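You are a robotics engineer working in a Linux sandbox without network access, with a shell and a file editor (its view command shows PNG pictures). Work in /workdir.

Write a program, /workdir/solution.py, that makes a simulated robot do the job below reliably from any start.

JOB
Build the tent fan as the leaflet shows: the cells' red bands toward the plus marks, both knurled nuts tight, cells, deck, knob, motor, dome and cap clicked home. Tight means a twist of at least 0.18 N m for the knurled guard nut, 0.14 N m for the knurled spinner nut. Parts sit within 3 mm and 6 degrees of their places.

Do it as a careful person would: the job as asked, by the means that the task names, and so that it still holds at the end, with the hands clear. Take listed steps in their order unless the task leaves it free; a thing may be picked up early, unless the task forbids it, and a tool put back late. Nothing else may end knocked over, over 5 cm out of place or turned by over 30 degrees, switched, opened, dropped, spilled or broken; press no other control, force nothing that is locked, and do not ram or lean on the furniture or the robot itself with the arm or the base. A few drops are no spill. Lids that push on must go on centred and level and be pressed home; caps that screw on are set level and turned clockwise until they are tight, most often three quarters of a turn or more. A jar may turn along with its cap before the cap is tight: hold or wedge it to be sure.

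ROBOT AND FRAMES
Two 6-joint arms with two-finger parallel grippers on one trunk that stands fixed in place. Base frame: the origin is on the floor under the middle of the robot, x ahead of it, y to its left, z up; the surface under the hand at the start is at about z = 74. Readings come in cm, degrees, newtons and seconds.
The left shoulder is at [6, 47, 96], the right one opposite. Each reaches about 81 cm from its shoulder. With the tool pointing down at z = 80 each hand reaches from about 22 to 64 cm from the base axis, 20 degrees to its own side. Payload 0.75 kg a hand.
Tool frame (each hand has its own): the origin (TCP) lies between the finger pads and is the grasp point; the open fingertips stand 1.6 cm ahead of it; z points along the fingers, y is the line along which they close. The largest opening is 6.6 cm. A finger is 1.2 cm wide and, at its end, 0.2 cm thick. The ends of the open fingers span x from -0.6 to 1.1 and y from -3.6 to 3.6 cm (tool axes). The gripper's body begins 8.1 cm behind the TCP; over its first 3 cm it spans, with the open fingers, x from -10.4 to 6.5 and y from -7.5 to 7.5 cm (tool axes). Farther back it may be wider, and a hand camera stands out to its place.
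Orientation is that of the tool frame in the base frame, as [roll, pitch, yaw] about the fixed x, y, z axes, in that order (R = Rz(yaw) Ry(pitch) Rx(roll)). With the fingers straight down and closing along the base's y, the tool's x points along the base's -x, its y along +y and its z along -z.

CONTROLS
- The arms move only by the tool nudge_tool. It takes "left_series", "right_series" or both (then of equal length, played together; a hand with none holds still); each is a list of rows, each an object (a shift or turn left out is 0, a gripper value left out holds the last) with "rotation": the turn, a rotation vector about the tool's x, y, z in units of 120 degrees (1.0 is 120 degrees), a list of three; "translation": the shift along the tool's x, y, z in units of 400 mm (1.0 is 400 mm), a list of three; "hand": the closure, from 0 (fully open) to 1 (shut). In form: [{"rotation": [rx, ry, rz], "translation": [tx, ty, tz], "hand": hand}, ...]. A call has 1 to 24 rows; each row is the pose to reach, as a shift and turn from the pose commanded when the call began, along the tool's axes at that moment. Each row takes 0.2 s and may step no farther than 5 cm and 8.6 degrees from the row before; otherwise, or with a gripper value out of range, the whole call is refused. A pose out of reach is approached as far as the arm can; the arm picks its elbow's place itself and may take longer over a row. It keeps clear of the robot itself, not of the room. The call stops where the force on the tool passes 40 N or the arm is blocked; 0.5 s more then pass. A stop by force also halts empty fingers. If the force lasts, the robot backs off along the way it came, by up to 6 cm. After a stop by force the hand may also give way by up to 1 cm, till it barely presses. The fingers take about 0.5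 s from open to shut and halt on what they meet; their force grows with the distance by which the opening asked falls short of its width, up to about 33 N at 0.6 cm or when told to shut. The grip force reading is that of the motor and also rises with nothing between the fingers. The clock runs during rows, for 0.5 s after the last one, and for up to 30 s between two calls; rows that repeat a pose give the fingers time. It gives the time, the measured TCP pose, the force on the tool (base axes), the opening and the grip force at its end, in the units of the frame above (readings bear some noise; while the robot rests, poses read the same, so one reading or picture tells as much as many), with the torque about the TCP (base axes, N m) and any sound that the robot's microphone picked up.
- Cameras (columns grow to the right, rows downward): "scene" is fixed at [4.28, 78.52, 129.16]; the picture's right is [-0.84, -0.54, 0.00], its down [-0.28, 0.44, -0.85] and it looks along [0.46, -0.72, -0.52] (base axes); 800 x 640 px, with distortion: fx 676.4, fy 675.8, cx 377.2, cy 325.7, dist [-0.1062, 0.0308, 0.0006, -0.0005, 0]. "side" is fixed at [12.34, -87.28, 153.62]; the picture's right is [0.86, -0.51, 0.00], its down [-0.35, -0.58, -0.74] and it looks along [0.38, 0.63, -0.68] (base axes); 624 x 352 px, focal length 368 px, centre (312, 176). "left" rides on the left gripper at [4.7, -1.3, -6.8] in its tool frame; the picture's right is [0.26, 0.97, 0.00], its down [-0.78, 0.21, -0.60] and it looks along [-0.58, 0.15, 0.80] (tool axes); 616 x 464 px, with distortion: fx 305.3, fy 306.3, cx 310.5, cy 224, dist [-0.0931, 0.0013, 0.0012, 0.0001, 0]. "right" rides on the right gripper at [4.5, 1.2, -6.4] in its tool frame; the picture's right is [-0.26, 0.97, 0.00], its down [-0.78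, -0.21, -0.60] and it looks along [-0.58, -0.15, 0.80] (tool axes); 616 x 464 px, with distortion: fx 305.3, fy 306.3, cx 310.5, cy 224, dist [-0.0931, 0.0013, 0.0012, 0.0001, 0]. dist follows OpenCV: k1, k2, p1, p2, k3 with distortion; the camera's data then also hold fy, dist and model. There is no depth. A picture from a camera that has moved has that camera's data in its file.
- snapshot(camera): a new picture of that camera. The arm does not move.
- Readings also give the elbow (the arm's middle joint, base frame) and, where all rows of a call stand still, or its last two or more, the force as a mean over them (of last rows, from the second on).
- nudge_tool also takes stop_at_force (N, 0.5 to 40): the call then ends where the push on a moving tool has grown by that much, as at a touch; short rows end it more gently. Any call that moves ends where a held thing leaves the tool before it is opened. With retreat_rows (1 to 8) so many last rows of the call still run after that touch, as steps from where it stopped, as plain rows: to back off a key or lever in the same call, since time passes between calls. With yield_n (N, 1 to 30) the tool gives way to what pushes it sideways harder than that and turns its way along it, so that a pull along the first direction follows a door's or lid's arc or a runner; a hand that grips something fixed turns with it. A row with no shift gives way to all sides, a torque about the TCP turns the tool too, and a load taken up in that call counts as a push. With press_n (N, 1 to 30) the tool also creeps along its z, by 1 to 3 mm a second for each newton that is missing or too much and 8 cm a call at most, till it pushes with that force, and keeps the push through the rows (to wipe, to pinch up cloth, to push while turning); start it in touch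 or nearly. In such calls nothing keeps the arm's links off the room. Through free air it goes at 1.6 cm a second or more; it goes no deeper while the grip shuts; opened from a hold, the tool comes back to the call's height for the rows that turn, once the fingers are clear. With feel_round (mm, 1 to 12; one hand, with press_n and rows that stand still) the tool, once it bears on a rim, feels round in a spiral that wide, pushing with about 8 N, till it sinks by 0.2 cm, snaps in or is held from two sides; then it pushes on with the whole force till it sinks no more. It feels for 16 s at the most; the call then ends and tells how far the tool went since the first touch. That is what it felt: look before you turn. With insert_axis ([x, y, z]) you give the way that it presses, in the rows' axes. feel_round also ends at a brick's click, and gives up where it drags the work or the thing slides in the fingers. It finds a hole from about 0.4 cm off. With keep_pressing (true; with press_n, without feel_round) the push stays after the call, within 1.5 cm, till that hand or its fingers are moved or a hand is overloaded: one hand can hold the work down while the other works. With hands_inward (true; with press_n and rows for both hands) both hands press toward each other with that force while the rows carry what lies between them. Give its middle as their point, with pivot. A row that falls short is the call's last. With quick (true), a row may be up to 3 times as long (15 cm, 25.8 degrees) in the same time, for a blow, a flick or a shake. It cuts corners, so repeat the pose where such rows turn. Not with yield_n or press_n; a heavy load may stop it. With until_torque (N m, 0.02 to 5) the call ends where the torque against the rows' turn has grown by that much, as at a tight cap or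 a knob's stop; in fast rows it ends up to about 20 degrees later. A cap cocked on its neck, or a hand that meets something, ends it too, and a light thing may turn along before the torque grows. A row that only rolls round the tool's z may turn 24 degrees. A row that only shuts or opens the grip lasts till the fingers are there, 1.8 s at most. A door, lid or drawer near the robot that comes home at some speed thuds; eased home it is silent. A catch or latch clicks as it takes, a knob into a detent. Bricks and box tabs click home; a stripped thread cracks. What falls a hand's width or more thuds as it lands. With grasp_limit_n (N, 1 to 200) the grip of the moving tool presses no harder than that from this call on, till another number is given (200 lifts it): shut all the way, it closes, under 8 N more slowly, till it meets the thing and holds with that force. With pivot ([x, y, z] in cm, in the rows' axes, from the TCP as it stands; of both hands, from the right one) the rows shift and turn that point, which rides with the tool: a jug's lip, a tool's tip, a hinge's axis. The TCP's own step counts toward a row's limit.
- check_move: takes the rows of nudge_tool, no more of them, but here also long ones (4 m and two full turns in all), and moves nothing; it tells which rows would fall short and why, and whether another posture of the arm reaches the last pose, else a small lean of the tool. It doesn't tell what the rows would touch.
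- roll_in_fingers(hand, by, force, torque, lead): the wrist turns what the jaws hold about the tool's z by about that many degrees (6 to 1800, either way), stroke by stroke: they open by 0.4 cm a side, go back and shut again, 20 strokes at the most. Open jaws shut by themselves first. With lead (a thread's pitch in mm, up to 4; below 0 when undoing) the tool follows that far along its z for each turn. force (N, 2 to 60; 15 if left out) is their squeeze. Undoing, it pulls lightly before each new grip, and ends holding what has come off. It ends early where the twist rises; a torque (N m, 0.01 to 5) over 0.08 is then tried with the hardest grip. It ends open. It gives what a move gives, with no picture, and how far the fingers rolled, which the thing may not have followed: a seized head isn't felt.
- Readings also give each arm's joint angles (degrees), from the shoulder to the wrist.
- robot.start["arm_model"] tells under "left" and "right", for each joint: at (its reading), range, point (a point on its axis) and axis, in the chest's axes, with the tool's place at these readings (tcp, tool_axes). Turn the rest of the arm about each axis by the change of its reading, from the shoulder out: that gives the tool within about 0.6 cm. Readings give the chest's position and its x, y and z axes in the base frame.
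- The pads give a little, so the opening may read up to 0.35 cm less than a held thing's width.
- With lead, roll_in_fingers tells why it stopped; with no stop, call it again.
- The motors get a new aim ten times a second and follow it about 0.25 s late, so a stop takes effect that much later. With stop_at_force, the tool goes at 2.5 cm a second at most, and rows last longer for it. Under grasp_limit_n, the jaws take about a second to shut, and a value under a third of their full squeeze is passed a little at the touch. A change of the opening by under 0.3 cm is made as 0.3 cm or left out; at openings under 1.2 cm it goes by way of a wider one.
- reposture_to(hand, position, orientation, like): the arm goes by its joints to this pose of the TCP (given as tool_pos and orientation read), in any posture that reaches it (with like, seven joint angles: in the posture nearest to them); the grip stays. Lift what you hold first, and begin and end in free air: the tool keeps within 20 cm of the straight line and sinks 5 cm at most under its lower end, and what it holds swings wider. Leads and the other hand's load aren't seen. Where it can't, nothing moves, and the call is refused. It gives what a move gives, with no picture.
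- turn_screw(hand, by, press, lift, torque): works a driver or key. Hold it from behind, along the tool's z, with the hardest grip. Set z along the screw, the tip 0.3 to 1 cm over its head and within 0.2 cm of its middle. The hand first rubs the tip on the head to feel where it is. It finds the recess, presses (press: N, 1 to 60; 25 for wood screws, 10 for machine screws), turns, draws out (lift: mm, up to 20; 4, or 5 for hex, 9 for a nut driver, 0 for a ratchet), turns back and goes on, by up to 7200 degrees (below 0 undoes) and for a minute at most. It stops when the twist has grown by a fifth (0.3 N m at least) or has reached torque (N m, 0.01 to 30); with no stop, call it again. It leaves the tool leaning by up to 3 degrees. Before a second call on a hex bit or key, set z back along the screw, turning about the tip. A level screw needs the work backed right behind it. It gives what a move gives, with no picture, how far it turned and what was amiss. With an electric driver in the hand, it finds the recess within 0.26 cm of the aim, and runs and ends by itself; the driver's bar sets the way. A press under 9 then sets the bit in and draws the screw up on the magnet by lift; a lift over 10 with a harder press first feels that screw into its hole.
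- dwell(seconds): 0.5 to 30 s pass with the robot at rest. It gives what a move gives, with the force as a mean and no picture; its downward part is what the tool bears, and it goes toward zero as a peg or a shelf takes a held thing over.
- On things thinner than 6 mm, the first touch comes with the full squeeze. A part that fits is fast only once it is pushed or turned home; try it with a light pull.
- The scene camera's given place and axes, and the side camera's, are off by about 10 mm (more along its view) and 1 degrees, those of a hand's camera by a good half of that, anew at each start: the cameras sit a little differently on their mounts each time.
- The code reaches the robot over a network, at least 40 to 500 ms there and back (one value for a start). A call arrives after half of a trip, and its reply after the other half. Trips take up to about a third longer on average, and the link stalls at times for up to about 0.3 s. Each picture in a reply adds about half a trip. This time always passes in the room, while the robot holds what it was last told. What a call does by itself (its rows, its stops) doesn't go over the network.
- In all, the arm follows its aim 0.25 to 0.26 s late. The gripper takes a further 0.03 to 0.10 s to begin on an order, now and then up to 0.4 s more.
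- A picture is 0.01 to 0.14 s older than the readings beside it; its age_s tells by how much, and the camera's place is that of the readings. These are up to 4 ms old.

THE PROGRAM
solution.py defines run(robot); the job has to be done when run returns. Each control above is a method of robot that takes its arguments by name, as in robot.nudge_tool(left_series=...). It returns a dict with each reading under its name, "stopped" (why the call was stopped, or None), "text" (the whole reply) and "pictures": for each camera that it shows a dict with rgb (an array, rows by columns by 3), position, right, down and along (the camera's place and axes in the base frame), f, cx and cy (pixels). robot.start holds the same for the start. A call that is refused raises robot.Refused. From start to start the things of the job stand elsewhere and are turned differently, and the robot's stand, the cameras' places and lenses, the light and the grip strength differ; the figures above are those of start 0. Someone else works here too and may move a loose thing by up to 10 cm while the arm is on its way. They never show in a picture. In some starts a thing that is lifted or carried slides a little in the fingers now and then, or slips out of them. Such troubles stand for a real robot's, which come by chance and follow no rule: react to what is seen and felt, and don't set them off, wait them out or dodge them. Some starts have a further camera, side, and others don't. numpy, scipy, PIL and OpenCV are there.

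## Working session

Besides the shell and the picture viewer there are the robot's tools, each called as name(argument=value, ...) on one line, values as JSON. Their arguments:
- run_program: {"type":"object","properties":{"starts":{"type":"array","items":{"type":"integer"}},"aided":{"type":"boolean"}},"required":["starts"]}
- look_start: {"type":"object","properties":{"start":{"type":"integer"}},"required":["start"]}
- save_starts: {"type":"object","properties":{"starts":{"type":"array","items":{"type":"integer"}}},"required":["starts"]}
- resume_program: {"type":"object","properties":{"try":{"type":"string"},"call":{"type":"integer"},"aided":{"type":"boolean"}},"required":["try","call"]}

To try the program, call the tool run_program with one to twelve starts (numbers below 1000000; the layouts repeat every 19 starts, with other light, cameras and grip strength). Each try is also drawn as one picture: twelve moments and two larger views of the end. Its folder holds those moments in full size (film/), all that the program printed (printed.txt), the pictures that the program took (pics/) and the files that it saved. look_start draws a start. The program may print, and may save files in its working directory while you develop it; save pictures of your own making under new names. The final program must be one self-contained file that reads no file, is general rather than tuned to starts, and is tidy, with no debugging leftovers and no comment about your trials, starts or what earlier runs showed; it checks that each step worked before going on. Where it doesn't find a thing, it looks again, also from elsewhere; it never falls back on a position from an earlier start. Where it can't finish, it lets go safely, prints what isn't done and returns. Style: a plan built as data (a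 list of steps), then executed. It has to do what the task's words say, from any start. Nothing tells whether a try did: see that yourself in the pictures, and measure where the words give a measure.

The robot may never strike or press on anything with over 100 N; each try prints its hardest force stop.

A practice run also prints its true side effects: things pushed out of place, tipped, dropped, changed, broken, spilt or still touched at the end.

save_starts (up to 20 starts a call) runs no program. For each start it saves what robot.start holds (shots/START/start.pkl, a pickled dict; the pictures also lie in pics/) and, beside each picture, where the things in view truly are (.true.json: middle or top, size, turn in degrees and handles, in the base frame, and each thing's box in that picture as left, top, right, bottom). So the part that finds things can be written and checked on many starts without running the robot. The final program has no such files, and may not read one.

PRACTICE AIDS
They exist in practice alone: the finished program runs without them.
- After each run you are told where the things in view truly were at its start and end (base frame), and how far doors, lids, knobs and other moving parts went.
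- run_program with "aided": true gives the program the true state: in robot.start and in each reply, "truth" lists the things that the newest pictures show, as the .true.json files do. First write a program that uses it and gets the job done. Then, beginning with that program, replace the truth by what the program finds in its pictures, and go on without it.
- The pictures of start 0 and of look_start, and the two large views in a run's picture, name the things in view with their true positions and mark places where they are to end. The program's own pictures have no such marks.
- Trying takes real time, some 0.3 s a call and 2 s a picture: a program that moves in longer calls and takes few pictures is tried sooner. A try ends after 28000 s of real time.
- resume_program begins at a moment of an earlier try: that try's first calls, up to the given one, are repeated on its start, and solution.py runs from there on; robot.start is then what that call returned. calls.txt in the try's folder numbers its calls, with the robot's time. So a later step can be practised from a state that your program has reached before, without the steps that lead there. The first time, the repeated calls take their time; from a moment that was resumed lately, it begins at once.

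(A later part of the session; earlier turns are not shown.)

```bash
cd /workdir && cat src/g_motion.py src/i_sight.py
```

```text
# ---------------------------------------------------------------- moving a hand

OPENING = 6.6
TIPS = np.array([0.3, 0.0, 1.55])
# Degrees that each joint gives for a newton metre; the rolling joints bear no load in a push.
GIVE = np.array([0.0, 1 / 4.6, 1 / 3.95, 0.0, 1 / 2.0, 0.0])
DROOP = np.array([0.0, 0.35, 0.0, 0.0, 0.0, 0.0])


class Trouble(Exception):
    """Something did not go as planned."""


def reachable(q, spare=0.0):
    return ((q > JOINT_RANGE[:, 0] + 6 + spare) & (q < JOINT_RANGE[:, 1] - 6 - spare)).all() and q[4] > 15 + spare


def play(side, q):
    """How far friction lets each joint trail its command, either way (degrees)."""
    reach = norm((carry(forward(side, q), -11 * Z) - shoulder(side))[:2])
    return np.array([0.09, 0.06 + 0.016 * reach, 0.42, 0.2, 0.24, 0.13])


def between(side, start, end, pace):
    """Joint angles from start (left out) to end, in steps that a row may take."""
    count = 1
    while True:
        path = [start + (end - start) * share for share in np.linspace(0, 1, count + 1)]
        tools = [forward(side, q) for q in path]
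        longest = max(max(np.divide(gap(a, b), (pace, 1.8 * pace))) for a, b in zip(tools, tools[1:]))
        if longest <= 1:
            return path[1:]
        count = math.ceil(count * longest)


class Hand(Arm):
    """Moves one arm, taking up the play of its joints, and keeps the belief in step with its readings."""

    def __init__(self, robot, belief, side, sounds):
        super().__init__(belief, side)
        self.robot, self.sounds, self.closure, self.load, self.table_tone = robot, sounds, 0.0, None, None
        self.read(robot.start)
        self.lag = DROOP.copy()
        self.aim = self.q - self.lag
        self.mount = inv(forward(side, self.q)) @ Picture(robot.start["pictures"][side]).told
        self.camera.local = self.mount.copy()

    def read(self, reply):
        axes = Rotation.from_euler("xyz", reply[f"{self.side}_orientation"], degrees=True).as_matrix()
        self.moved_to(pose(reply[f"{self.side}_tool_pos"], axes))
        self.width = reply[f"{self.side}_gripper_width"]
        self.force, self.twist = reply[f"{self.side}_ft_force"][2], reply[f"{self.side}_ft_torque"][2]

    def call(self, control, **arguments):
        try:
            reply = getattr(self.robot, control)(**arguments)
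        except self.robot.Refused as refusal:
            raise Trouble(f"{control} was refused: {refusal}") from refusal
        for line in reply["text"].splitlines():
            if line.startswith("heard:"):
                self.sounds += [sound for sound in ("snap", "pop", "crack") if sound in line]
        return reply

    def command(self, aims, **options):
        """Plays these joint commands as rows, and tells why they were stopped, if they were."""
        for first in range(0, len(aims), 20):
            origin, chunk = inv(forward(self.side, self.aim)), aims[first:first + 20]
            steps = [pose_step(origin @ forward(self.side, aim)) for aim in chunk]
            rows = [dict(translation=(step[:3] / 40).tolist(), rotation=(np.degrees(step[3:]) / 120).tolist(),
                         hand=self.closure) for step in steps]
            reply = self.call("nudge_tool", **{f"{self.side}_series": rows}, **options)
            self.read(reply)
            self.aim = chunk[-1]
            if reply["stopped"]:
                self.aim, self.lag = self.q, DROOP.copy()
                return reply["stopped"]
        return None

    def aims_through(self, goals, pace):
        """Commands that make the readings pass through these joint angles."""
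        aims, q = [self.aim], self.q
        for goal in goals:
            lag = np.where(np.abs(goal - q) < 0.06, self.lag, DROOP - np.sign(goal - q) * play(self.side, goal))
            if np.abs(lag - self.lag).max() > 0.8:
                aims += between(self.side, aims[-1], q - lag, 4.5)
            aims += between(self.side, aims[-1], goal - lag, pace)
            q, self.lag = goal, lag
        return aims[1:]

    def follow(self, goals, pace=4.0):
        """Goes through these joint angles in free air."""
        stopped = self.command(self.aims_through(goals, pace))
        if stopped:
            raise Trouble(f"the {self.side} arm was stopped: {stopped}")
        self.aim = self.q - self.lag

    def line_to(self, tool):
        count = 1 + int(max(np.divide(gap(self.local, tool), (2.0, 6.0))))
        goals = [self.joints_for(blend(self.local, tool, (k + 1) / count)) for k in range(count)]
        if not all(reachable(q, -3) for q in goals):
            raise Trouble(f"the {self.side} arm cannot reach")
        return goals

    def go(self, tool, pace=2.0):
        self.follow(self.line_to(tool), pace)

    def creep(self, tool, point=TIPS):
        """A last small move of a point of the tool: the two joints with least friction take up its sideways error."""
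        miss, light = carry(tool, point) - carry(self.local, point), [0, 4]
        goal = self.joints_for(shifted(self.local, miss[2] * Z))
        steps = self.local[:3, :3] @ (adjoint(pose(-point)) @ jacobian(self.side, self.q))[:3, light]
        goal[light] += np.linalg.lstsq(steps[:2], miss[:2], rcond=0.1)[0]
        self.follow([goal], 1.0)

    def push(self, tool, force=0.0):
        """Makes for a pose that may be blocked, and bears straight down there with so many newtons."""
        goal = self.joints_for(tool)
        torque = -force * tool[2, :3] @ jacobian(self.side, goal)[:3] / math.radians(1) / 100
        aim = goal - self.lag + GIVE * torque
        return self.command(between(self.side, self.aim, aim, 0.4) + [aim])

    def relax(self):
        """Brings the command to where the joints are, so that nothing makes them drift."""
        self.lag = DROOP.copy()
        self.command([self.q - self.lag] * 2)

    def roll(self, degrees, step, about=(0, 0, 0), **options):
        """Turns about the tool's z through this point, on top of whatever push there is."""
        start, count = forward(self.side, self.aim) @ pose(about), math.ceil(abs(degrees) / step)
        return self.command([inverse(self.side, start @ turn(Z, degrees * (k + 1) / count) @ inv(pose(about)))
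                             for k in range(count)], **options)

    def open_to(self, width):
        self.closure = float(np.clip(1 - width / OPENING, 0, 1))
        self.command([self.aim] * 2)

    def shut(self, force):
        self.closure = 1.0
        self.command([self.aim] * 3, grasp_limit_n=force)

    def snapshot(self):
        picture = Picture(self.call("snapshot", camera=self.side)["pictures"][self.side], self.table_tone)
        self.table_tone, self.fingers.shape = picture.table_tone, finger_shape(self.width)
        self.moved_to(picture.told @ inv(self.mount))
        return picture


# ---------------------------------------------------------------- following the parts in pictures

GOOD_FIT = 0.55
SURE_FIT = 0.7
NUDGED = spread_of((0.3, 0.3, 0.01), (0.05, 0.05, 3.0))
SLID = spread_of(0.2, 3.0)
ANYWHERE = spread_of((3.0, 3.0, 0.02), (0.05, 0.05, 10.0))
# The turn about its own axis after which a part looks the same, and the ways that it can rest on the table.
PERIOD = dict(base=360, board=360, deck=360, motor=90, propeller=72, bowl=18, dome=18)
MOTOR_LYING = pose((-2.0, 0, 1.63)) @ turn(Y, 90)
RESTS = dict(cell=[pose(0.9 * Z) @ turn(X, -90)],
             motor=[MOTOR_LYING, pose(X) @ turn(Y, 15.5) @ pose(-X) @ MOTOR_LYING, pose()])


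def lying(frame):
    return abs(frame[2, 2]) < 0.5


class Part(Body):
    """A part that lies on the table (no parent), is in a hand, or sits in the base."""

    def __init__(self, kind):
        super().__init__(np.eye(4), None, SHAPES[kind])
        self.kind, self.period, self.rests = kind, PERIOD.get(kind, 5), RESTS.get(kind, [pose()])
        self.known, self.placed, self.seat, self.quality = False, False, None, 0.0

    def carrier(self):
        """The part that this one moves with."""
        return self.parent if self.seat else self

    def middle(self):
        return carry(self.world(), self.shape.middle)

    def twins(self, frame):
        return [frame @ turn(Z, yaw) for yaw in range(0, 360, self.period)]

    def twin_of(self, frame):
        """Of the poses that look like this one, the nearest to the part's own."""
        return max(self.twins(frame), key=lambda twin: np.trace(self.world()[:3, :3].T @ twin[:3, :3]))

    def misplaced(self, frame):
        return gap(self.world(), self.twin_of(frame))

    def rest_on_table(self, belief, frame, spread):
        """Takes the part to rest on the table, in the way that is most like this pose."""
        rest = min(self.rests, key=lambda rest: abs(rest[2, 2] - frame[2, 2]))
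        axes = aligning(frame[:3, 2], about_z(yaw_of(frame[:3, 2]) - yaw_of(rest[:3, 2])) @ rest[:3, 2]) @ frame[:3, :3]
        place = carry(frame, self.shape.middle) - axes @ self.shape.middle
        belief.reset(self, pose((*place[:2], TABLE + rest[2, 3]), axes), None, spread)
        if lying(rest):
            belief.spread[self.slot, self.slot] += spread_of(0.03, (1.0, 1.0, 8.0))
        self.known, self.seat = True, None


def evidence(fit, spread):
    """Log likelihood of a fit, for a body known within this spread."""
    mixing = np.eye(6) + fit.stiffness @ spread
    return 0.5 * (fit.pull @ spread @ np.linalg.solve(mixing, fit.pull) - np.linalg.slogdet(mixing)[1])


class View:
    """One picture of a hand's camera; the fingers and the known parts in it correct the belief."""

    def __init__(self, hand, parts):
        self.hand, self.belief, self.parts = hand, hand.belief, parts
        self.picture, self.q, self.fits = hand.snapshot(), hand.q, {}
        self.track(hand.fingers)
        for part in sorted(parts, key=lambda part: (part is not hand.load, -part.shape.radius)):
            if part.known and self.in_field(part):
                self.track(part)

    def in_field(self, part):
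        middle = carry(inv(self.hand.camera.world()), part.middle())
        return middle[2] > 3 and norm(middle) < 55 and angle(middle, Z) < 60 and self.picture.inside(
            self.picture.project(middle), -0.5 * part.shape.radius * self.picture.focal[0] / middle[2])

    def others(self, body):
        back = inv(self.hand.camera.world())
        bodies = [self.hand.fingers] + [part for part in self.parts if part.known]
        return [(other.shape, back @ other.world()) for other in bodies if other is not body]

    def fit(self, shape, frame, spread, others):
        return fit_edges(self.picture, others, shape, frame, spread, self.hand.camera.world()[2, :3])

    def track(self, body, leeway=1.0, found=None):
        """Fits a body where it is expected or was found; if it seems to have been moved, its old place is given up."""
        frame, slopes = self.belief.relative(body, self.hand.camera)
        still = moved = slopes @ self.belief.spread @ slopes.T + MODEL_NOISE
        if body is not self.hand.fingers:
            carrier = body.carrier()
            shift = self.belief.in_own_axes(carrier, leeway ** 2 * (SLID if carrier.parent else NUDGED))
            moved = still + slopes[:, carrier.slot] @ shift @ slopes[:, carrier.slot].T
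        start, spread = (frame, moved) if found is None else (found, spread_of(0.15, 1.5))
        fit = self.fit(body.shape, start, spread, self.others(body))
        vague = body is not self.hand.fingers and np.trace(spread[:3, :3]) > 1.0
        if vague and (fit.share < SURE_FIT or fit.count < 40):
            fit = fit._replace(share=0.0)
        self.fits[body] = fit
        if fit.share > GOOD_FIT:
            fit = fit._replace(pull=fit.pull + fit.stiffness @ pose_step(inv(frame) @ start))
            if evidence(fit, moved) > evidence(fit, still) + 6:
                self.belief.spread[carrier.slot, carrier.slot] += shift
            self.belief.fuse(slopes, MODEL_NOISE, fit.stiffness, fit.pull)
        return fit.share > GOOD_FIT

    def shows(self, part, share=GOOD_FIT):
        return part in self.fits and self.fits[part].share > share

    def edges_of(self, part):
        """How many points on the edges of a part and of those fitted to it should show, and how many do."""
        fits = [self.fits[other] for other in self.parts if other.carrier() is part and other in self.fits]
        return sum(fit.count for fit in fits), sum(fit.count * fit.share for fit in fits)

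    def has(self, part, share=GOOD_FIT):
        expected, found = self.edges_of(part)
        return found > share * expected

    def search(self, kinds):
        """Looks all over the picture for loose parts of these kinds, the large ones first."""
        camera = self.hand.camera.world()
        fingers = [(self.hand.fingers.shape, inv(camera) @ self.hand.local)]
        ground = Ground(self.picture, camera, fingers)
        for kind in sorted(kinds, key=lambda kind: -SHAPES[kind].radius):
            loose = [part for part in self.parts if part.kind == kind and part.parent is None]
            taken = [part for part in self.parts if part.parent is None and part.kind != kind and self.shows(part, SURE_FIT)]
            for quality, seen in self.finds(ground, loose, fingers) if loose else ():
                frame = self.hand.camera.world() @ seen
                middle = carry(frame, SHAPES[kind].middle)
                if loose and all(norm((middle - part.middle())[:2]) > max(0.7 * part.shape.radius, 1.6) for part in taken):
                    part = min(loose, key=lambda part: self.doubt(part, frame))
                    if self.doubt(part, frame) < 14 or quality > part.quality and not self.shows(part, SURE_FIT):
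                        self.adopt(part, frame)
                        part.quality = quality
                        taken.append(loose.pop(loose.index(part)))

    def marker(self, part):
        """The base is told by its deck, once that is on."""
        return next((other for other in self.parts if other.parent is part and other.kind == "deck"), part)

    def finds(self, ground, loose, fingers):
        """The quality and the pose in the camera's frame of each good fit of a kind of part, the best first."""
        part, marker, found = loose[0], self.marker(loose[0]), []
        members = {other: inv(part.world()) @ other.world() for other in self.parts if part in (other, other.parent)}
        for rest in part.rests:
            pattern = pattern_of([(member.shape, rest @ place) for member, place in members.items()])
            span = 360 if lying(rest) else part.period
            for frame, score in ground.candidates(pattern, np.arange(0, span, np.clip(span / 6, 5, 12)), 3 + len(loose)):
                seen = {member: ground.back @ frame @ rest @ place for member, place in members.items()}
                turning = adjoint(pose(axes=(frame @ rest @ members[marker])[:3, :3].T))
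                fit = self.fit(marker.shape, seen.pop(marker), turning @ spread_of((0.3, 0.3, 0.5), (1.5, 1.5, 5.0)) @ turning.T,
                               fingers + [(member.shape, place) for member, place in seen.items()])
                if fit.share > SURE_FIT and fit.count >= 12:
                    found.append((fit.share + score, fit.frame @ inv(members[marker])))
        return sorted(found, key=lambda find: -find[0])

    def doubt(self, part, frame):
        """How unlikely it is that a find is this part."""
        if not part.known:
            return 9.0
        distance = norm((carry(frame, part.shape.middle) - part.middle())[:2])
        if distance > 2 and self.shows(part, SURE_FIT):
            return math.inf
        crossing = angle(frame[:3, 2], part.world()[:3, 2])
        return distance + min(crossing, 180 - crossing, 20) / 4

    def adopt(self, part, frame):
        marker, frame = self.marker(part), part.twin_of(frame)
        distance, degrees = gap(part.world(), frame)
        if not part.known or degrees > 11:
            part.rest_on_table(self.belief, frame, ANYWHERE)
        elif distance < 1.0 and self.shows(marker, SURE_FIT):
            return
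        self.track(marker, 20.0, inv(self.hand.camera.world()) @ frame @ inv(part.world()) @ marker.world())

    def ground(self):
        """The table as this picture shows it, by what is known now."""
        camera = self.hand.tool_at(self.q) @ self.hand.camera.local
        bodies = [(part.shape, inv(camera) @ part.world()) for part in self.parts if part.known]
        return Ground(self.picture, camera, bodies + [(self.hand.fingers.shape, inv(self.hand.camera.local))])
```

```bash
cd /workdir && cat src/m_moves.py src/l_bench.py
```

```text
# ---------------------------------------------------------------- picking up, putting down, making room

SPOTS = np.array([(x, y, TABLE) for x in range(24, 70, 2) for y in range(-70, 71, 2)], float)
PITCHES = (0, -15, 15, -25, 25, -35, 35, -42, 42, -50, 50)
SITE_RADIUS = 9.3


def shows_load(view):
    return any(view.shows(view.hand.load) or view.track(view.hand.load, leeway) for leeway in (2.0, 4.0))


def holds(bench, hand):
    """Whether the load is still in the fingers; a thin wall between them has to be seen."""
    width = GRIPS[hand.load.kind].width
    return hand.width > min(width - 0.7, 1.0) if width > 1 else shows_load(bench.look(hand))


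def in_hand(bench, hand):
    """Takes a view, which has to show the load in the fingers."""
    view = bench.look(hand)
    if hand.width < GRIPS[hand.load.kind].width - 0.7 or not shows_load(view):
        raise Trouble(f"the {hand.load.kind} is not in the fingers as it was")
    return view


def pick(bench, hand, part, tool):
    grasp, planned, grip = inv(part.world()) @ tool, part.middle(), GRIPS[part.kind]
    hand.open_to(open_width(part))
    bench.travel(hand, hand.joints_for(tool @ pose(-6 * Z)))
    for backs in ((2.5,), (1.0,), (0.3, 0.0)):
        if not bench.look(hand).has(part) or norm(part.middle() - planned) > 1.2:
            raise Trouble(f"the {part.kind} is not where it was")
        for back in backs:
            hand.go(part.world() @ grasp @ pose(-back * Z))
    hand.shut(grip.force)
    if abs(hand.width - grip.width + 0.1) > 0.5:
        raise Trouble(f"the fingers missed the {part.kind}")
    bench.belief.attach(part, hand)
    bench.belief.loosen(part, SLID)
    hand.load = part
    hand.go(shifted(hand.local, 2.5 * Z))
    in_hand(bench, hand)


def withdraw(hand, distance):
    hand.go(hand.local @ pose(-distance * Z))


def put(bench, hand, frame):
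    part = hand.load
    bench.travel(hand, hand.joints_for(shifted(frame, 2.5 * Z) @ inv(part.local)))
    shows_load(bench.look(hand))
    tool = frame @ inv(part.local)
    for height in (1.0, 0.3):
        hand.go(shifted(tool, height * Z))
    hand.push(shifted(tool, -0.2 * Z))
    hand.push(hand.local)
    hand.open_to(open_width(part))
    hand.load = None
    part.rest_on_table(bench.belief, part.world(), NUDGED)
    withdraw(hand, 5)


def footprint(part):
    """The radius of the room that a part needs on the table, with that for the fingers."""
    across = norm((part.shape.points - part.shape.middle) @ part.rests[0][:2, :3].T, axis=1).max()
    return max(across + 0.7, GRIPS[part.kind].width / 2 + 3)


def distances(places, part):
    return cKDTree(carry(part.world(), part.shape.cloud)[:, :2]).query(np.asarray(places)[..., :2])[0]


def blockers(bench, part, place):
    return [other for other in bench.loose() if other is not part and distances(place, other) < footprint(part)]


def crowding(bench, part):
    """For each spot, the cost of moving what is in this part's way there; off the table it is endless."""
    radius = footprint(part)
    cost = np.array([0 if bench.table.room(spot) > radius - 0.5 else math.inf for spot in SPOTS])
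    for other in bench.loose():
        if other is not part:
            short = radius - distances(SPOTS, other)
            cost += (short > 0) * (5 + other.shape.radius / 3) + np.clip(short + 2, 0, 2) / 5
    return cost


def choose_site(bench):
    """Chooses the arm that builds and the place where it does so with the least moving about."""
    best, crowded = math.inf, crowding(bench, bench.base)
    late = [part for part in bench.parts if KINDS.index(part.kind) > KINDS.index("bowl")]
    crowded += sum(3.0 * (distances(SPOTS, part) < 17) for part in late)
    for hand in bench.hands:
        cost = crowded + (np.abs(reach_to(hand, SPOTS) - 43) / 5) ** 3 + np.maximum(28 - np.abs(SPOTS[:, 1]), 0) / 2
        cost += sum(3.0 for part in bench.parts if reach_to(hand, part.middle()) > 68)
        if cost.min() < best:
            best, bench.builder, bench.site = cost.min(), hand, SPOTS[cost.argmin()]
    if best == math.inf:
        raise Trouble("there is no room to build")


def remoteness(bench, part, places, reclining):
    """How much is left to do with a part that lies there before the builder can use it."""
    reach, from_site = reach_to(bench.builder, places), norm((places - bench.site)[..., :2], axis=-1)
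    cost = np.interp(reach, (26, 34, 52, 57, 57.5, 68, 69, 120), (8, 0, 0, 1.5, 8, 11, 17, 22))
    if part is bench.base:
        return np.where(from_site < 1.5, 0, 9 + cost)
    if part.kind == "motor" and reclining:
        cost = np.interp(reach, (26, 44, 54, 60, 68, 69, 120), (32, 25, 21, 21, 26, 32, 37))
    return cost + np.maximum(21 - from_site, 0) / 3 + np.where(from_site < SITE_RADIUS + footprint(part), 99, 0)


def destinations(bench, hand, part, spoken_for, free):
    """The best few poses in which this hand might put a part down, with their costs."""
    crowded, reach, options = crowding(bench, part), reach_to(hand, SPOTS), []
    for place, radius in spoken_for:
        crowded[norm((SPOTS - place)[:, :2], axis=1) < radius + footprint(part) - 1] = math.inf
    if free:
        crowded[crowded > 5] = math.inf
    for rest in part.rests[::2]:
        cost = crowded + remoteness(bench, part, SPOTS, lying(rest)) + norm(SPOTS - part.middle(), axis=1) / 50
        rank = cost + np.interp(reach, (24, 30, 57, 70, 72), (99, 0, 0, 5, 99))
        if lying(rest) and not hand.load:
            rank[norm(SPOTS - part.middle(), axis=1) < 6] = math.inf
        for _ in range(7):
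            index = rank.argmin()
            if rank[index] > 90:
                break
            inward = yaw_of(shoulder(bench.builder.side) - SPOTS[index])
            for yaw in range(-180, 180, 15):
                frame = pose(SPOTS[index], yaw=inward + yaw) @ rest
                frame[:2, 3] += SPOTS[index, :2] - carry(frame, part.shape.middle)[:2]
                options.append((frame, cost[index] + (abs(yaw) / 15 if part.kind == "motor" and lying(rest) else 0)))
            rank[norm(SPOTS - SPOTS[index], axis=1) < 5] = math.inf
    return options


def landing(hand, part, grasp, options, points):
    """The cheapest of these poses for a part so held; one that is stood up may lean a little and settle."""
    def eased(frame, cost):
        pointing = (frame @ grasp)[:3, 2]
        over = angle(pointing, -Z) - 47
        if over > 0 and lying(part.world()) and not lying(frame):
            edge = frame[:3, 3] + 1.3 * unit(pointing * (1, 1, 0))
            frame, cost = pose(edge) @ turn(np.cross(Z, pointing), min(over, 12)) @ pose(-edge) @ frame, cost + over / 4
        return frame, cost

    def cost_there(frame):
        cost = posture_cost(hand, frame @ grasp)
        return cost if cost == math.inf else cost + room_cost(frame @ grasp, open_width(part), points)
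    upmost = min(part.twins(np.eye(4)), key=lambda twin: (part.rests[0] @ twin @ grasp)[2, 2])
    options = [(frame @ upmost if lying(frame) else frame, cost) for frame, cost in options]
    return cheapest([eased(*option) for option in options if (option[0] @ grasp)[2, 2] < -0.45], cost_there)


def set_down(bench, hand):
    part = hand.load
    frame, _ = landing(hand, part, inv(part.local), destinations(bench, hand, part, (), True), bench.points())
    if frame is None:
        raise Trouble(f"there is no place to put the {part.kind} down")
    put(bench, hand, frame)


def plan_move(bench, part, spoken_for, points, worst):
    """The hand, its pose at the part and the part's next pose, or None if all cost more than worst."""
    best = None
    for hand in bench.hands:
        options = destinations(bench, hand, part, spoken_for, len(spoken_for) > 1) if reach_to(hand, part.middle()) < 84 else []
        least = min((cost for _, cost in options), default=math.inf)
        clear = points if spoken_for[1:] else bench.points(*(other for other in bench.loose() if other is not bench.base), part)
        grasps = [(tool, cost + posture_cost(hand, tool)) for tool, cost in grasps_of(part, PITCHES)] if options else []
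        for tool, cost in sorted(grasps, key=lambda grasp: grasp[1]):
            if cost + least >= worst:
                break
            cost += room_cost(tool, open_width(part), points)
            if cost + least < worst:
                cheap = [(frame, there) for frame, there in options if cost + there < worst]
                frame, there = landing(hand, part, inv(part.world()) @ tool, cheap, clear)
                if cost + there < worst:
                    best, worst = (hand, tool, frame), cost + there
    return best


def move(bench, part, spoken_for=()):
    """Takes a part to a better place, or else moves away one of the parts that hinder this."""
    plan = plan_move(bench, part, spoken_for, bench.points(part), 90)
    if plan:
        hand, tool, frame = plan
        claim = carry(frame, part.shape.middle), footprint(part)
        in_the_way = blockers(bench, part, claim[0])
    else:
        claim = part.middle(), footprint(part) + 3
        in_the_way = sorted((other for other in bench.loose() if other is not part and distances(claim[0], other) < 13
                             and not (other is bench.base and other.placed)), key=lambda other: distances(claim[0], other))
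    if plan and not in_the_way:
        pick(bench, hand, part, tool)
        put(bench, hand, frame)
    elif in_the_way and len(spoken_for) < 2:
        locate(bench, in_the_way[0])
        move(bench, in_the_way[0], (*spoken_for, claim))
    else:
        raise Trouble(f"neither hand can move the {part.kind}")


def place_base(bench):
    for _ in range(10):
        locate(bench, bench.base)
        if norm((bench.base.middle() - bench.site)[:2]) < 3:
            bench.base.placed = True
            return
        move(bench, bench.base)
    raise Trouble("the base does not get to its place")


def seating(bench, part, seat, grasp):
    """Of the twins of a seat, the one that suits the builder best with this grasp, and its cost."""
    return cheapest([(twin, angle((twin @ grasp)[:3, 2], seat.lean * X - Z) / 3) for twin in part.twins(seat.frame)],
                    lambda twin: posture_cost(bench.builder, bench.base.world() @ twin @ grasp))


def fetch(bench, part, seat):
    """Gets a part into the builder's fingers from straight above, moving it first if need be."""
    hand = bench.builder
    for _ in range(8):
        locate(bench, part)
        points, back = bench.points(part), inv(part.world())
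        grasps = [(tool, cost + posture_cost(hand, tool)) for tool, cost in grasps_of(part, (0,))]
        tool, cost = cheapest(grasps, lambda tool: room_cost(tool, open_width(part), points)
                              + seating(bench, part, seat, back @ tool)[1])
        if cost < 14:
            return pick(bench, hand, part, tool)
        move(bench, part)
    raise Trouble(f"the {part.kind} does not get within reach")


# ---------------------------------------------------------------- the bench: hands, parts and looking for them

KINDS = ("base", "cell", "cell", "cell", "cell", "board", "deck", "knob", "motor", "sleeve", "bowl", "nut",
         "propeller", "spinner", "dome", "cap")
# Places on the left arm's side at which it looks, round by round; the right arm's are their mirror images.
SURVEY = (((38, 12), (57, 10), (60, 40), (38, 44)), ((48, 56), (32, 28), (50, 26), (66, 22), (48, -3), (32, -2)))


class Bench:
    """All that is known of the work."""

    def __init__(self, robot):
        self.belief, self.sounds = Belief(), []
        self.hands = [Hand(robot, self.belief, side, self.sounds) for side in SIDE]
        self.parts = [self.belief.add(Part(kind), np.zeros((6, 6))) for kind in KINDS]
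        self.base, self.table, self.builder, self.site = self.parts[0], None, None, None

    def loose(self, kind=None):
        return [part for part in self.parts if part.parent is None and kind in (None, part.kind)]

    def points(self, *left_out):
        """What a hand must keep clear of."""
        clouds = [carry(part.world(), part.shape.cloud) for part in self.parts
                  if part.known and part not in left_out and part.parent not in self.hands]
        return np.concatenate([self.table.wall if self.table else np.zeros((0, 3)), *clouds])

    def park(self, hand):
        home = pose(shoulder(hand.side) + (20, 0, 6), DOWN)
        if gap(hand.local, home)[0] > 4:
            travel(hand, hand.joints_for(home), self.points())

    def travel(self, hand, goal):
        for other in self.hands:
            if other is not hand:
                self.park(other)
        travel(hand, goal, self.points())

    def look(self, hand, kinds=()):
        """Takes a view, and searches it for these kinds of part and for those that are not where they were."""
        for part in self.parts:
            if part.seat and part.kind in ("bowl", "propeller", "dome"):
                self.belief.loosen(part, spread_of(0.01, (0.05, 0.05, 3.0)))
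        view = View(hand, self.parts)
        gone = {part.kind for part in self.loose() if view.edges_of(part)[0] > 25 and not view.has(part)}
        if gone or kinds:
            view.search(gone | set(kinds))
        return view

    def look_at(self, hand, target, distance, kinds=(), roll=None):
        """Views a place from as straight above as the arm allows, in the part of the picture that the fingers leave."""
        line, points = hand.mount[:3, :3] @ unit((0, -0.2, 1)), self.points()
        facing, wanted = about_z(yaw_of(target - shoulder(hand.side))), hand.q.copy()
        wanted[5], options = wanted[5] if roll is None else roll, []
        for out, aside, yaw in product((-15, 0, 15, 25, 35), range(-24, 25, 12), range(-165, 166, 15)):
            axes = facing @ about_y(-out) @ spin(X * math.radians(aside)) @ about_z(yaw) @ DOWN
            q = hand.joints_for(pose(target - axes @ (line * distance + hand.mount[:3, 3]), axes))
            if reachable(q, 5):
                options.append((q, max(angle(axes @ line, -Z), 8) + 0.05 * np.abs(q - wanted).sum()
                                + (0 if roll is None else 0.2 * abs(q[5] - roll))))
        q, _ = cheapest(options, lambda q: math.inf if hand_room(hand.tool_at(q), OPENING, points) < 2 else 0)
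        if q is None:
            return None
        if not hand.load and hand.closure:
            hand.open_to(OPENING)
        self.travel(hand, q)
        return self.look(hand, kinds)

    def nearer_hand(self, place):
        """The builder if it reaches the place well, or else the hand whose shoulder is nearer."""
        return min(self.hands, key=lambda hand: max(reach_to(hand, place), 55) - (hand is self.builder))


def reach_to(hand, places):
    return norm(np.asarray(places)[..., :2] - shoulder(hand.side)[:2], axis=-1)


def survey(bench):
    """Looks over the table until every part is found; the first round also maps the table."""
    for targets in SURVEY:
        views = []
        for hand, (x, y) in product(bench.hands, targets):
            missing = {part.kind for part in bench.parts if not part.known}
            if missing or not bench.table:
                views.append(bench.look_at(hand, np.array((x, -SIDE[hand.side] * y, TABLE)), 33,
                                           missing if bench.table else set(KINDS)))
        bench.table = bench.table or Table([view.ground() for view in views if view])
    missing = [part.kind for part in bench.parts if not part.known]
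    if missing:
        raise Trouble("found no " + ", no ".join(missing))


def locate(bench, part):
    """Makes sure of where a loose part is and how it is turned; failing that, looks for it elsewhere."""
    for distance, roll in ((25, None), (36, None), (28, 90), (28, -90), (None, None), (25, None)):
        if distance is None:
            part.known = False
            survey(bench)
            continue
        hand = bench.nearer_hand(part.middle())
        view = bench.look_at(hand, part.middle(), distance, {part.kind}, roll)
        if view and part.known and view.has(part, SURE_FIT):
            return
    raise Trouble(f"the {part.kind} does not show")
```

```bash
cd /workdir && cat src/n_fit.py src/o_plan.py src/k_grasps.py
```

```text
# ---------------------------------------------------------------- fitting the parts

# frame: the part's place in the base. Heights above it: hover, where it clears all that is built; entry, where
# it meets its guide; firm, below which it may be pressed. force: the least with which it is pressed, unless it
# clicks. room: how far the fingers can open there. lean: the fingers' slope along x, to keep them off a wall.
# twist: for a nut, how tight it has to be (N m).
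Seat = namedtuple("Seat", "kind frame hover entry firm force room lean twist", defaults=(1.1, 0.0, 0.0))
CLICKING = ("cell", "deck", "knob", "motor", "dome", "cap")
THREAD = 0.62
ASIDE = ((0, 0, 0), (0, 0, 0), (1, 0, 1), (-1, 0, -1), (0, 1, -1), (0, -1, 1))
RAMP = (4, 8, 12, 16, 20, 24, 28, 31)
HARDEST = 34


def bear_down(hand, forces, enough=lambda force: False):
    """Presses where the hand is, harder and harder."""
    place = hand.local
    for force in forces:
        hand.push(shifted(place, (hand.local[2, 3] - place[2, 3] - 0.1) * Z), force)
        if enough(force) or hand.force > HARDEST:
            break


def see_work(bench):
    """A view by the builder, which has to show the base or what is built on it."""
    hand = bench.builder
    view = in_hand(bench, hand) if hand.load else bench.look(hand)
    if not view.has(bench.base):
        raise Trouble("the base is not where it was")
    return view


class Fitting:
    """The part that the builder holds, on its way into a seat."""

    def __init__(self, bench, seat):
        self.bench, self.hand, self.part, self.seat = bench, bench.builder, bench.builder.load, seat
        self.frame, self.aside = seating(bench, self.part, seat, inv(self.part.local))[0], np.eye(4)
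        if self.frame is None:
            raise Trouble(f"the {seat.kind} is held in a way that does not suit its seat")

    def tool(self, height):
        return self.bench.base.world() @ shifted(self.aside @ self.frame, height * Z) @ inv(self.part.local)

    def offset(self):
        """Where the part is from its seat."""
        return (inv(self.bench.base.world()) @ self.part.world() - self.aside @ self.frame)[:3, 3]

    def hover(self):
        for _ in range(3):
            self.bench.travel(self.hand, self.hand.joints_for(self.tool(self.seat.hover)))
            see_work(self.bench)
            if norm(self.offset()[:2]) < 0.8:
                return
        raise Trouble(f"the {self.seat.kind} does not get over its seat")

    def line_up(self):
        """Comes down by sight to just over the entry; tells whether the part is well centred there."""
        entry = self.seat.entry
        for height in (entry + 2.0, entry + 1.3):
            self.hand.go(self.tool(height))
            see_work(self.bench)
        for height in (entry + 0.85, entry + 0.4):
            self.hand.creep(self.tool(height), self.part.local[:3, 3])
        return norm(self.offset()[:2]) < 0.12

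    def sink(self):
        """Lowers the part until it bears on something; tells whether it went in."""
        height = self.seat.entry + 0.35
        while height > -0.2 and self.offset()[2] < height + 0.3:
            height -= 0.25 if self.seat.entry - height < 0.5 or height < 0.5 else 0.45
            if self.hand.push(self.tool(height)):
                return False
        bear_down(self.hand, RAMP[:2], lambda force: self.offset()[2] < self.seat.firm)
        return self.offset()[2] < self.seat.firm

    def press(self):
        """Presses the part down; tells whether it is home."""
        clicks, sounds = self.seat.kind in CLICKING, self.bench.sounds
        done = lambda force: force >= self.seat.force and (not clicks or "snap" in sounds)
        bear_down(self.hand, RAMP, done)
        return done(RAMP[-1]) or self.offset()[2] < 0.1

    def let_go(self):
        belief, hand, part = self.bench.belief, self.hand, self.part
        hand.push(hand.local)
        hand.open_to(max(GRIPS[part.kind].width + self.seat.room, 1.6))
        hand.load, part.seat = None, self.seat
        belief.attach(part, self.bench.base)
        belief.loosen(part, SLID)
        belief.loosen(self.bench.base, NUDGED)
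        withdraw(hand, 4)


def insert(bench, seat):
    hand = bench.builder
    part = min(bench.loose(seat.kind), key=lambda part: (not part.known, norm(part.middle() - bench.site)))
    fetch(bench, part, seat)
    fitting = Fitting(bench, seat)
    fitting.hover()
    for x, y, yaw in ASIDE:
        fitting.aside = pose(0.12 * np.array((x, y, 0)), yaw=2.5 * yaw * (seat.kind == "motor"))
        bench.sounds.clear()
        if fitting.line_up() and fitting.sink() and fitting.press():
            fitting.let_go()
            return part
        hand.push(hand.local)
        hand.go(shifted(hand.local, (seat.entry + 2.8 - fitting.offset()[2]) * Z))
        see_work(bench)
    hand.go(fitting.tool(seat.hover))
    raise Trouble(f"the {seat.kind} does not go in")


def home_of(bench, part):
    """Where in the base a part should be, turned as it is."""
    return inv(bench.base.world()) @ part.twin_of(bench.base.world() @ part.seat.frame)


def settle(bench, part):
    """From now on the part is known to be home."""
    turned = 3.0 if part.kind == "dome" else 1.0
    bench.belief.reset(part, home_of(bench, part), bench.base, spread_of(0.02, (0.2, 0.2, turned)))


def fit_part(bench, seat):
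    """Puts a part into this seat, unless one is there, and sees that it has stayed."""
    part = next((part for part in bench.parts if part.seat is seat), None) or insert(bench, seat)
    view, home = see_work(bench), shifted(home_of(bench, part), bool(seat.twist) * THREAD * Z)
    fit, off, tilt = view.fits.get(part), norm((part.local - home)[:3, 3]), angle(part.local[:3, 2], home[:3, 2])
    if view.shows(part) and (off > 0.4 or tilt > 6) or fit and fit.count > 25 and fit.share < 0.3:
        bench.belief.attach(part, None)
        part.seat = None
        raise Trouble(f"the {part.kind} does not sit in its place")
    if part.kind in CLICKING:
        settle(bench, part)


# ---------------------------------------------------------------- tightening and the last press

STROKE = 300
MARGIN_OF_TWIST = 1.8


def come_over(bench, height, roll, point):
    """Brings this point of the tool down the fan's axis to that height, with the wrist so rolled."""
    hand = bench.builder

    def tool(above):
        place = carry(bench.base.world(), (height + above) * Z)
        yaw = yaw_of(place - shoulder(hand.side)) - SIDE[hand.side] * roll
        return pose(place, DOWN, yaw) @ pose(-point)
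    if gap(hand.local, tool(3))[1] > 30 or norm((hand.local - tool(3))[:2, 3]) > 1.5:
        bench.travel(hand, hand.joints_for(tool(max(3.0, 14.0 - height))))
    hand.go(tool(3))
    see_work(bench)
    hand.go(tool(1))
    see_work(bench)
    for above in (0.65, 0.3, 0.0):
        hand.creep(tool(above), point)


def run_down(bench, seat):
    """Spins a nut down its thread with a light grip until it resists."""
    hand, point, centred = bench.builder, TIPS * Z, False
    width = GRIPS[seat.kind].width
    for _ in range(12):
        if not centred:
            come_over(bench, seat.frame[2, 3] + 0.33, -STROKE / 2, point)
        hand.shut(12)
        if hand.width < width - 0.6:
            raise Trouble(f"the fingers missed the {seat.kind}")
        hand.relax()
        stopped = hand.roll(STROKE, 15, until_torque=0.12)
        hand.open_to(width + seat.room)
        if stopped:
            return
        hand.roll(-STROKE, 23)
        see_work(bench)
        centred = norm(carry(inv(bench.base.world()) @ hand.local, point)[:2]) < 0.2
    raise Trouble(f"the {seat.kind} does not run down")


def wring(bench, seat):
    """Turns a nut on in small steps under a push and the hardest grip; tells whether it got tight."""
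    hand, twists = bench.builder, []
    come_over(bench, seat.frame[2, 3] + 0.25, -20, TIPS)
    hand.relax()
    for _ in range(3):
        hand.roll(2, 2, TIPS)
        twists.append(hand.twist)
    hand.shut(200)
    bear_down(hand, (8, 16, 22, 10) if "pop" in bench.sounds else (5, 10))
    bench.sounds.clear()
    for _ in range(8):
        hand.roll(4, 2, TIPS)
        tight = hand.twist - np.mean(twists) >= MARGIN_OF_TWIST * seat.twist
        if tight:
            break
    hand.push(hand.local)
    hand.open_to(GRIPS[seat.kind].width + seat.room)
    return tight


def tighten(bench, seat):
    hand = bench.builder
    hand.open_to(GRIPS[seat.kind].width + seat.room)
    for _ in range(3):
        run_down(bench, seat)
        settle(bench, bench.parts[KINDS.index(seat.kind)])
        if wring(bench, seat):
            return withdraw(hand, 4)
    raise Trouble(f"the {seat.kind} does not get tight")


def press_home(bench, top):
    """Presses on top of the fan with shut fingers, so that any catch below that has let go takes again."""
    hand = bench.builder
    hand.open_to(0)
    for _ in range(4):
        come_over(bench, top + 0.3, 0, TIPS)
        bench.sounds.clear()
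        hand.push(shifted(hand.local, -0.4 * Z))
        bear_down(hand, (8, 16, 24, 12))
        hand.push(hand.local)
        withdraw(hand, 3)
        if "pop" not in bench.sounds:
            return
    raise Trouble("a catch does not stay shut")


# ---------------------------------------------------------------- the plan

Step = namedtuple("Step", "name action arguments", defaults=((),))
ATTEMPTS = 5


def fitting_of(name, *seat, **more):
    return Step(f"fit {name}", fit_part, (Seat(*seat, **more),))


def screwing_of(name, *seat, **more):
    return fitting_of(name, *seat, **more), Step(f"tighten {name}", tighten, (Seat(*seat, **more),))


PLAN = [
    Step("find the parts", survey),
    Step("choose where to build", choose_site),
    Step("bring the base there", place_base),
    *(fitting_of(f"cell {bay + 1}", "cell", pose((CELL_BAYS[bay], 1.88, 1.5)) @ turn(X, -90), 4.5, 1.2, 0.95, 0,
                 room=0.5, lean=lean) for bay, lean in ((0, -0.2), (3, 0.2), (1, 0), (2, 0))),
    fitting_of("the speed board", "board", pose((1.2, -4.3, 1.15)), 4.0, 0.6, 0.25, 4, room=0.5),
    fitting_of("the deck", "deck", pose(2.6 * Z), 4.8, 1.5, 0.32, 0),
    fitting_of("the knob", "knob", pose((4.2, -4.3, 3.5)), 4.0, 0.85, 0.5, 0),
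    fitting_of("the motor", "motor", pose(3.4 * Z), 4.0, 1.0, 0.5, 0),
    fitting_of("the sleeve", "sleeve", pose(3.4 * Z), 10.0, 1.0, 0.25, 4),
    fitting_of("the guard bowl", "bowl", pose(6.4 * Z), 7.0, 1.6, 0.25, 4),
    *screwing_of("the guard nut", "nut", pose(6.66 * Z), 6.8, 1.45, THREAD + 0.25, 4, twist=0.18),
    fitting_of("the propeller", "propeller", pose(8.35 * Z), 6.4, 3.35, 0.25, 4),
    *screwing_of("the spinner nut", "spinner", pose(10.75 * Z), 4.0, 0.95, THREAD + 0.25, 4, twist=0.14),
    fitting_of("the dome", "dome", pose(9.73 * Z), 4.5, 0.5, 0.35, 20),
    fitting_of("the cap", "cap", pose(13.33 * Z), 3.7, 0.65, 0.4, 16),
    Step("press everything home", press_home, (14.73,)),
]


def recover(bench):
    """Frees the hands after a trouble, and sets down what they still hold."""
    for hand in bench.hands:
        hand.relax()
        if hand.load and not holds(bench, hand):
            hand.load.rest_on_table(bench.belief, hand.load.world(), ANYWHERE)
            hand.load = None
        if hand.closure == 1 and not hand.load:
            hand.open_to(max(hand.width + 0.6, 1.6))
        if hand.local[2, 3] < TABLE + 19:
            hand.follow([raised(hand, hand.local, height) for height in (1.5, 3.0, 4.5)], 2.0)
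        if hand.load:
            set_down(bench, hand)
    if bench.base.placed:
        locate(bench, bench.base)


def attempt(bench, name, action):
    """Tells whether an action ran to its end."""
    try:
        action()
    except (Trouble, ValueError) as trouble:
        print(f"{name}: {trouble}")
        return False
    return True


def carry_out(bench, step):
    for _ in range(ATTEMPTS):
        if attempt(bench, step.name, lambda: step.action(bench, *step.arguments)):
            return True
        if not any(attempt(bench, "recover", lambda: recover(bench)) for _ in range(3)):
            break
    return False


def execute(bench, plan):
    undone = list(plan)
    while undone and carry_out(bench, undone[0]):
        undone.pop(0)
    for hand in bench.hands:
        attempt(bench, "clear the hands", lambda: bench.park(hand))
    print("Not done: " + "; ".join(step.name for step in undone) if undone else "The fan is built.")


def run(robot):
    execute(Bench(robot), PLAN)


# ---------------------------------------------------------------- choosing grasps

# width and force: between the fingers; height: of the fingertips on the upright part; middle: where on
# its axis a lying part is taken; places: x, y and the yaw at which the fingers close along y.
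Grip = namedtuple("Grip", "width force height middle places")
ACROSS = [(0, 0, yaw) for yaw in range(0, 180, 15)]
WALLS = [(*carry(turn(Z, yaw), (along, -6.345, 0))[:2], yaw) for yaw in (0, 90, 270) for along in (-4.4, -2.2, 0, 2.2, 4.4)]
RIM = [(*carry(turn(Z, yaw), (0, -7.4, 0))[:2], yaw) for yaw in range(0, 360, 15)]
GRIPS = dict(
    base=Grip(0.31, 200, 1.6, None, WALLS), cell=Grip(1.8, 25, 0.0, 0.0, ACROSS),
    board=Grip(1.34, 25, 0.3, None, [(-1.02, 0, 0)]), deck=Grip(4.8, 200, 0.95, None, ACROSS),
    knob=Grip(2.2, 25, 0.25, 0.7, ACROSS), motor=Grip(3.3, 200, 1.4, 2.1, ACROSS),
    sleeve=Grip(5.74, 15, 1.2, 1.4, ACROSS), bowl=Grip(0.31, 200, 2.3, None, RIM),
    nut=Grip(4.14, 25, 0.2, 0.6, ACROSS), propeller=Grip(3.0, 25, 1.45, None, ACROSS),
    spinner=Grip(2.56, 25, 0.2, 0.7, ACROSS), dome=Grip(4.8, 200, 3.35, None, ACROSS),
    cap=Grip(4.2, 25, 0.72, 0.95, ACROSS))
MARGIN = 0.55
# How far a grasp of a lying part may lean sideways, and how far the fingertips then reach past its axis.
LEANS = ((0, 0.45), (12, 0.45), (24, 0.45), (31, 0.38), (38, 0.3))


def open_width(part):
    return min(GRIPS[part.kind].width + 2 * MARGIN, OPENING)


def grasps_of(part, pitches):
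    """Poses of the tool for taking a part where it is, each with a cost for its lean and its lever."""
    grip, frame = GRIPS[part.kind], part.world()
    if lying(frame):
        middle = carry(frame, Z * grip.middle)
        holds = [(pose(middle, DOWN, yaw_of(frame[:3, 2]) + flip) @ turn(X, sign * roll) @ pose(depth * Z), roll / 5)
                 for flip, sign in product((0, 180), (1, -1)) for roll, depth in LEANS if roll or sign > 0]
    else:
        holds = [(frame @ pose((x, y, grip.height), DOWN, yaw + flip), math.hypot(x, y) / 1.5)
                 for x, y, yaw in grip.places for flip in (0, 180)]
    return [(hold @ pose(-0.55 * abs(math.sin(math.radians(pitch))) * Z) @ turn(Y, pitch) @ pose(-TIPS),
             cost + abs(pitch) / 10 + (grip.width < 1) * (pitch / 10) ** 2) for hold, cost in holds for pitch in pitches]


def posture_cost(hand, tool):
    """How awkward a pose is for the arm."""
    q = hand.joints_for(tool)
    if not reachable(q, 2):
        return math.inf
    return max(45 - q[2], 0) / 10 + max(30 - q[4], 0) / 10 + (q[3] / 70) ** 2 + (q[5] / 120) ** 2


def room_cost(tool, width, points):
    """How near the hand comes to other things at a pose and as it backs off from there."""
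    room = min(hand_room(tool @ pose(-back * Z), width, points) for back in (0, 1.5, 4))
    tips = carry(tool, [TIPS + (x, y * (width / 2 + 0.2), 0) for x in (-0.5, 0.5) for y in (-1, 1)])
    scraping = max(TABLE + 0.05 - tips[:, 2].min(), 0)
    return math.inf if room < 0.05 or scraping > 0.5 else 8 * max(0.8 - room, 0) + 12 * scraping


def cheapest(options, extra_cost):
    """The option with the least sum of its own cost and the extra one; options are (thing, cost)."""
    best = None, math.inf
    for thing, cost in sorted(options, key=lambda option: option[1]):
        if cost >= best[1]:
            break
        cost += extra_cost(thing)
        if cost < best[1]:
            best = thing, cost
    return best
```

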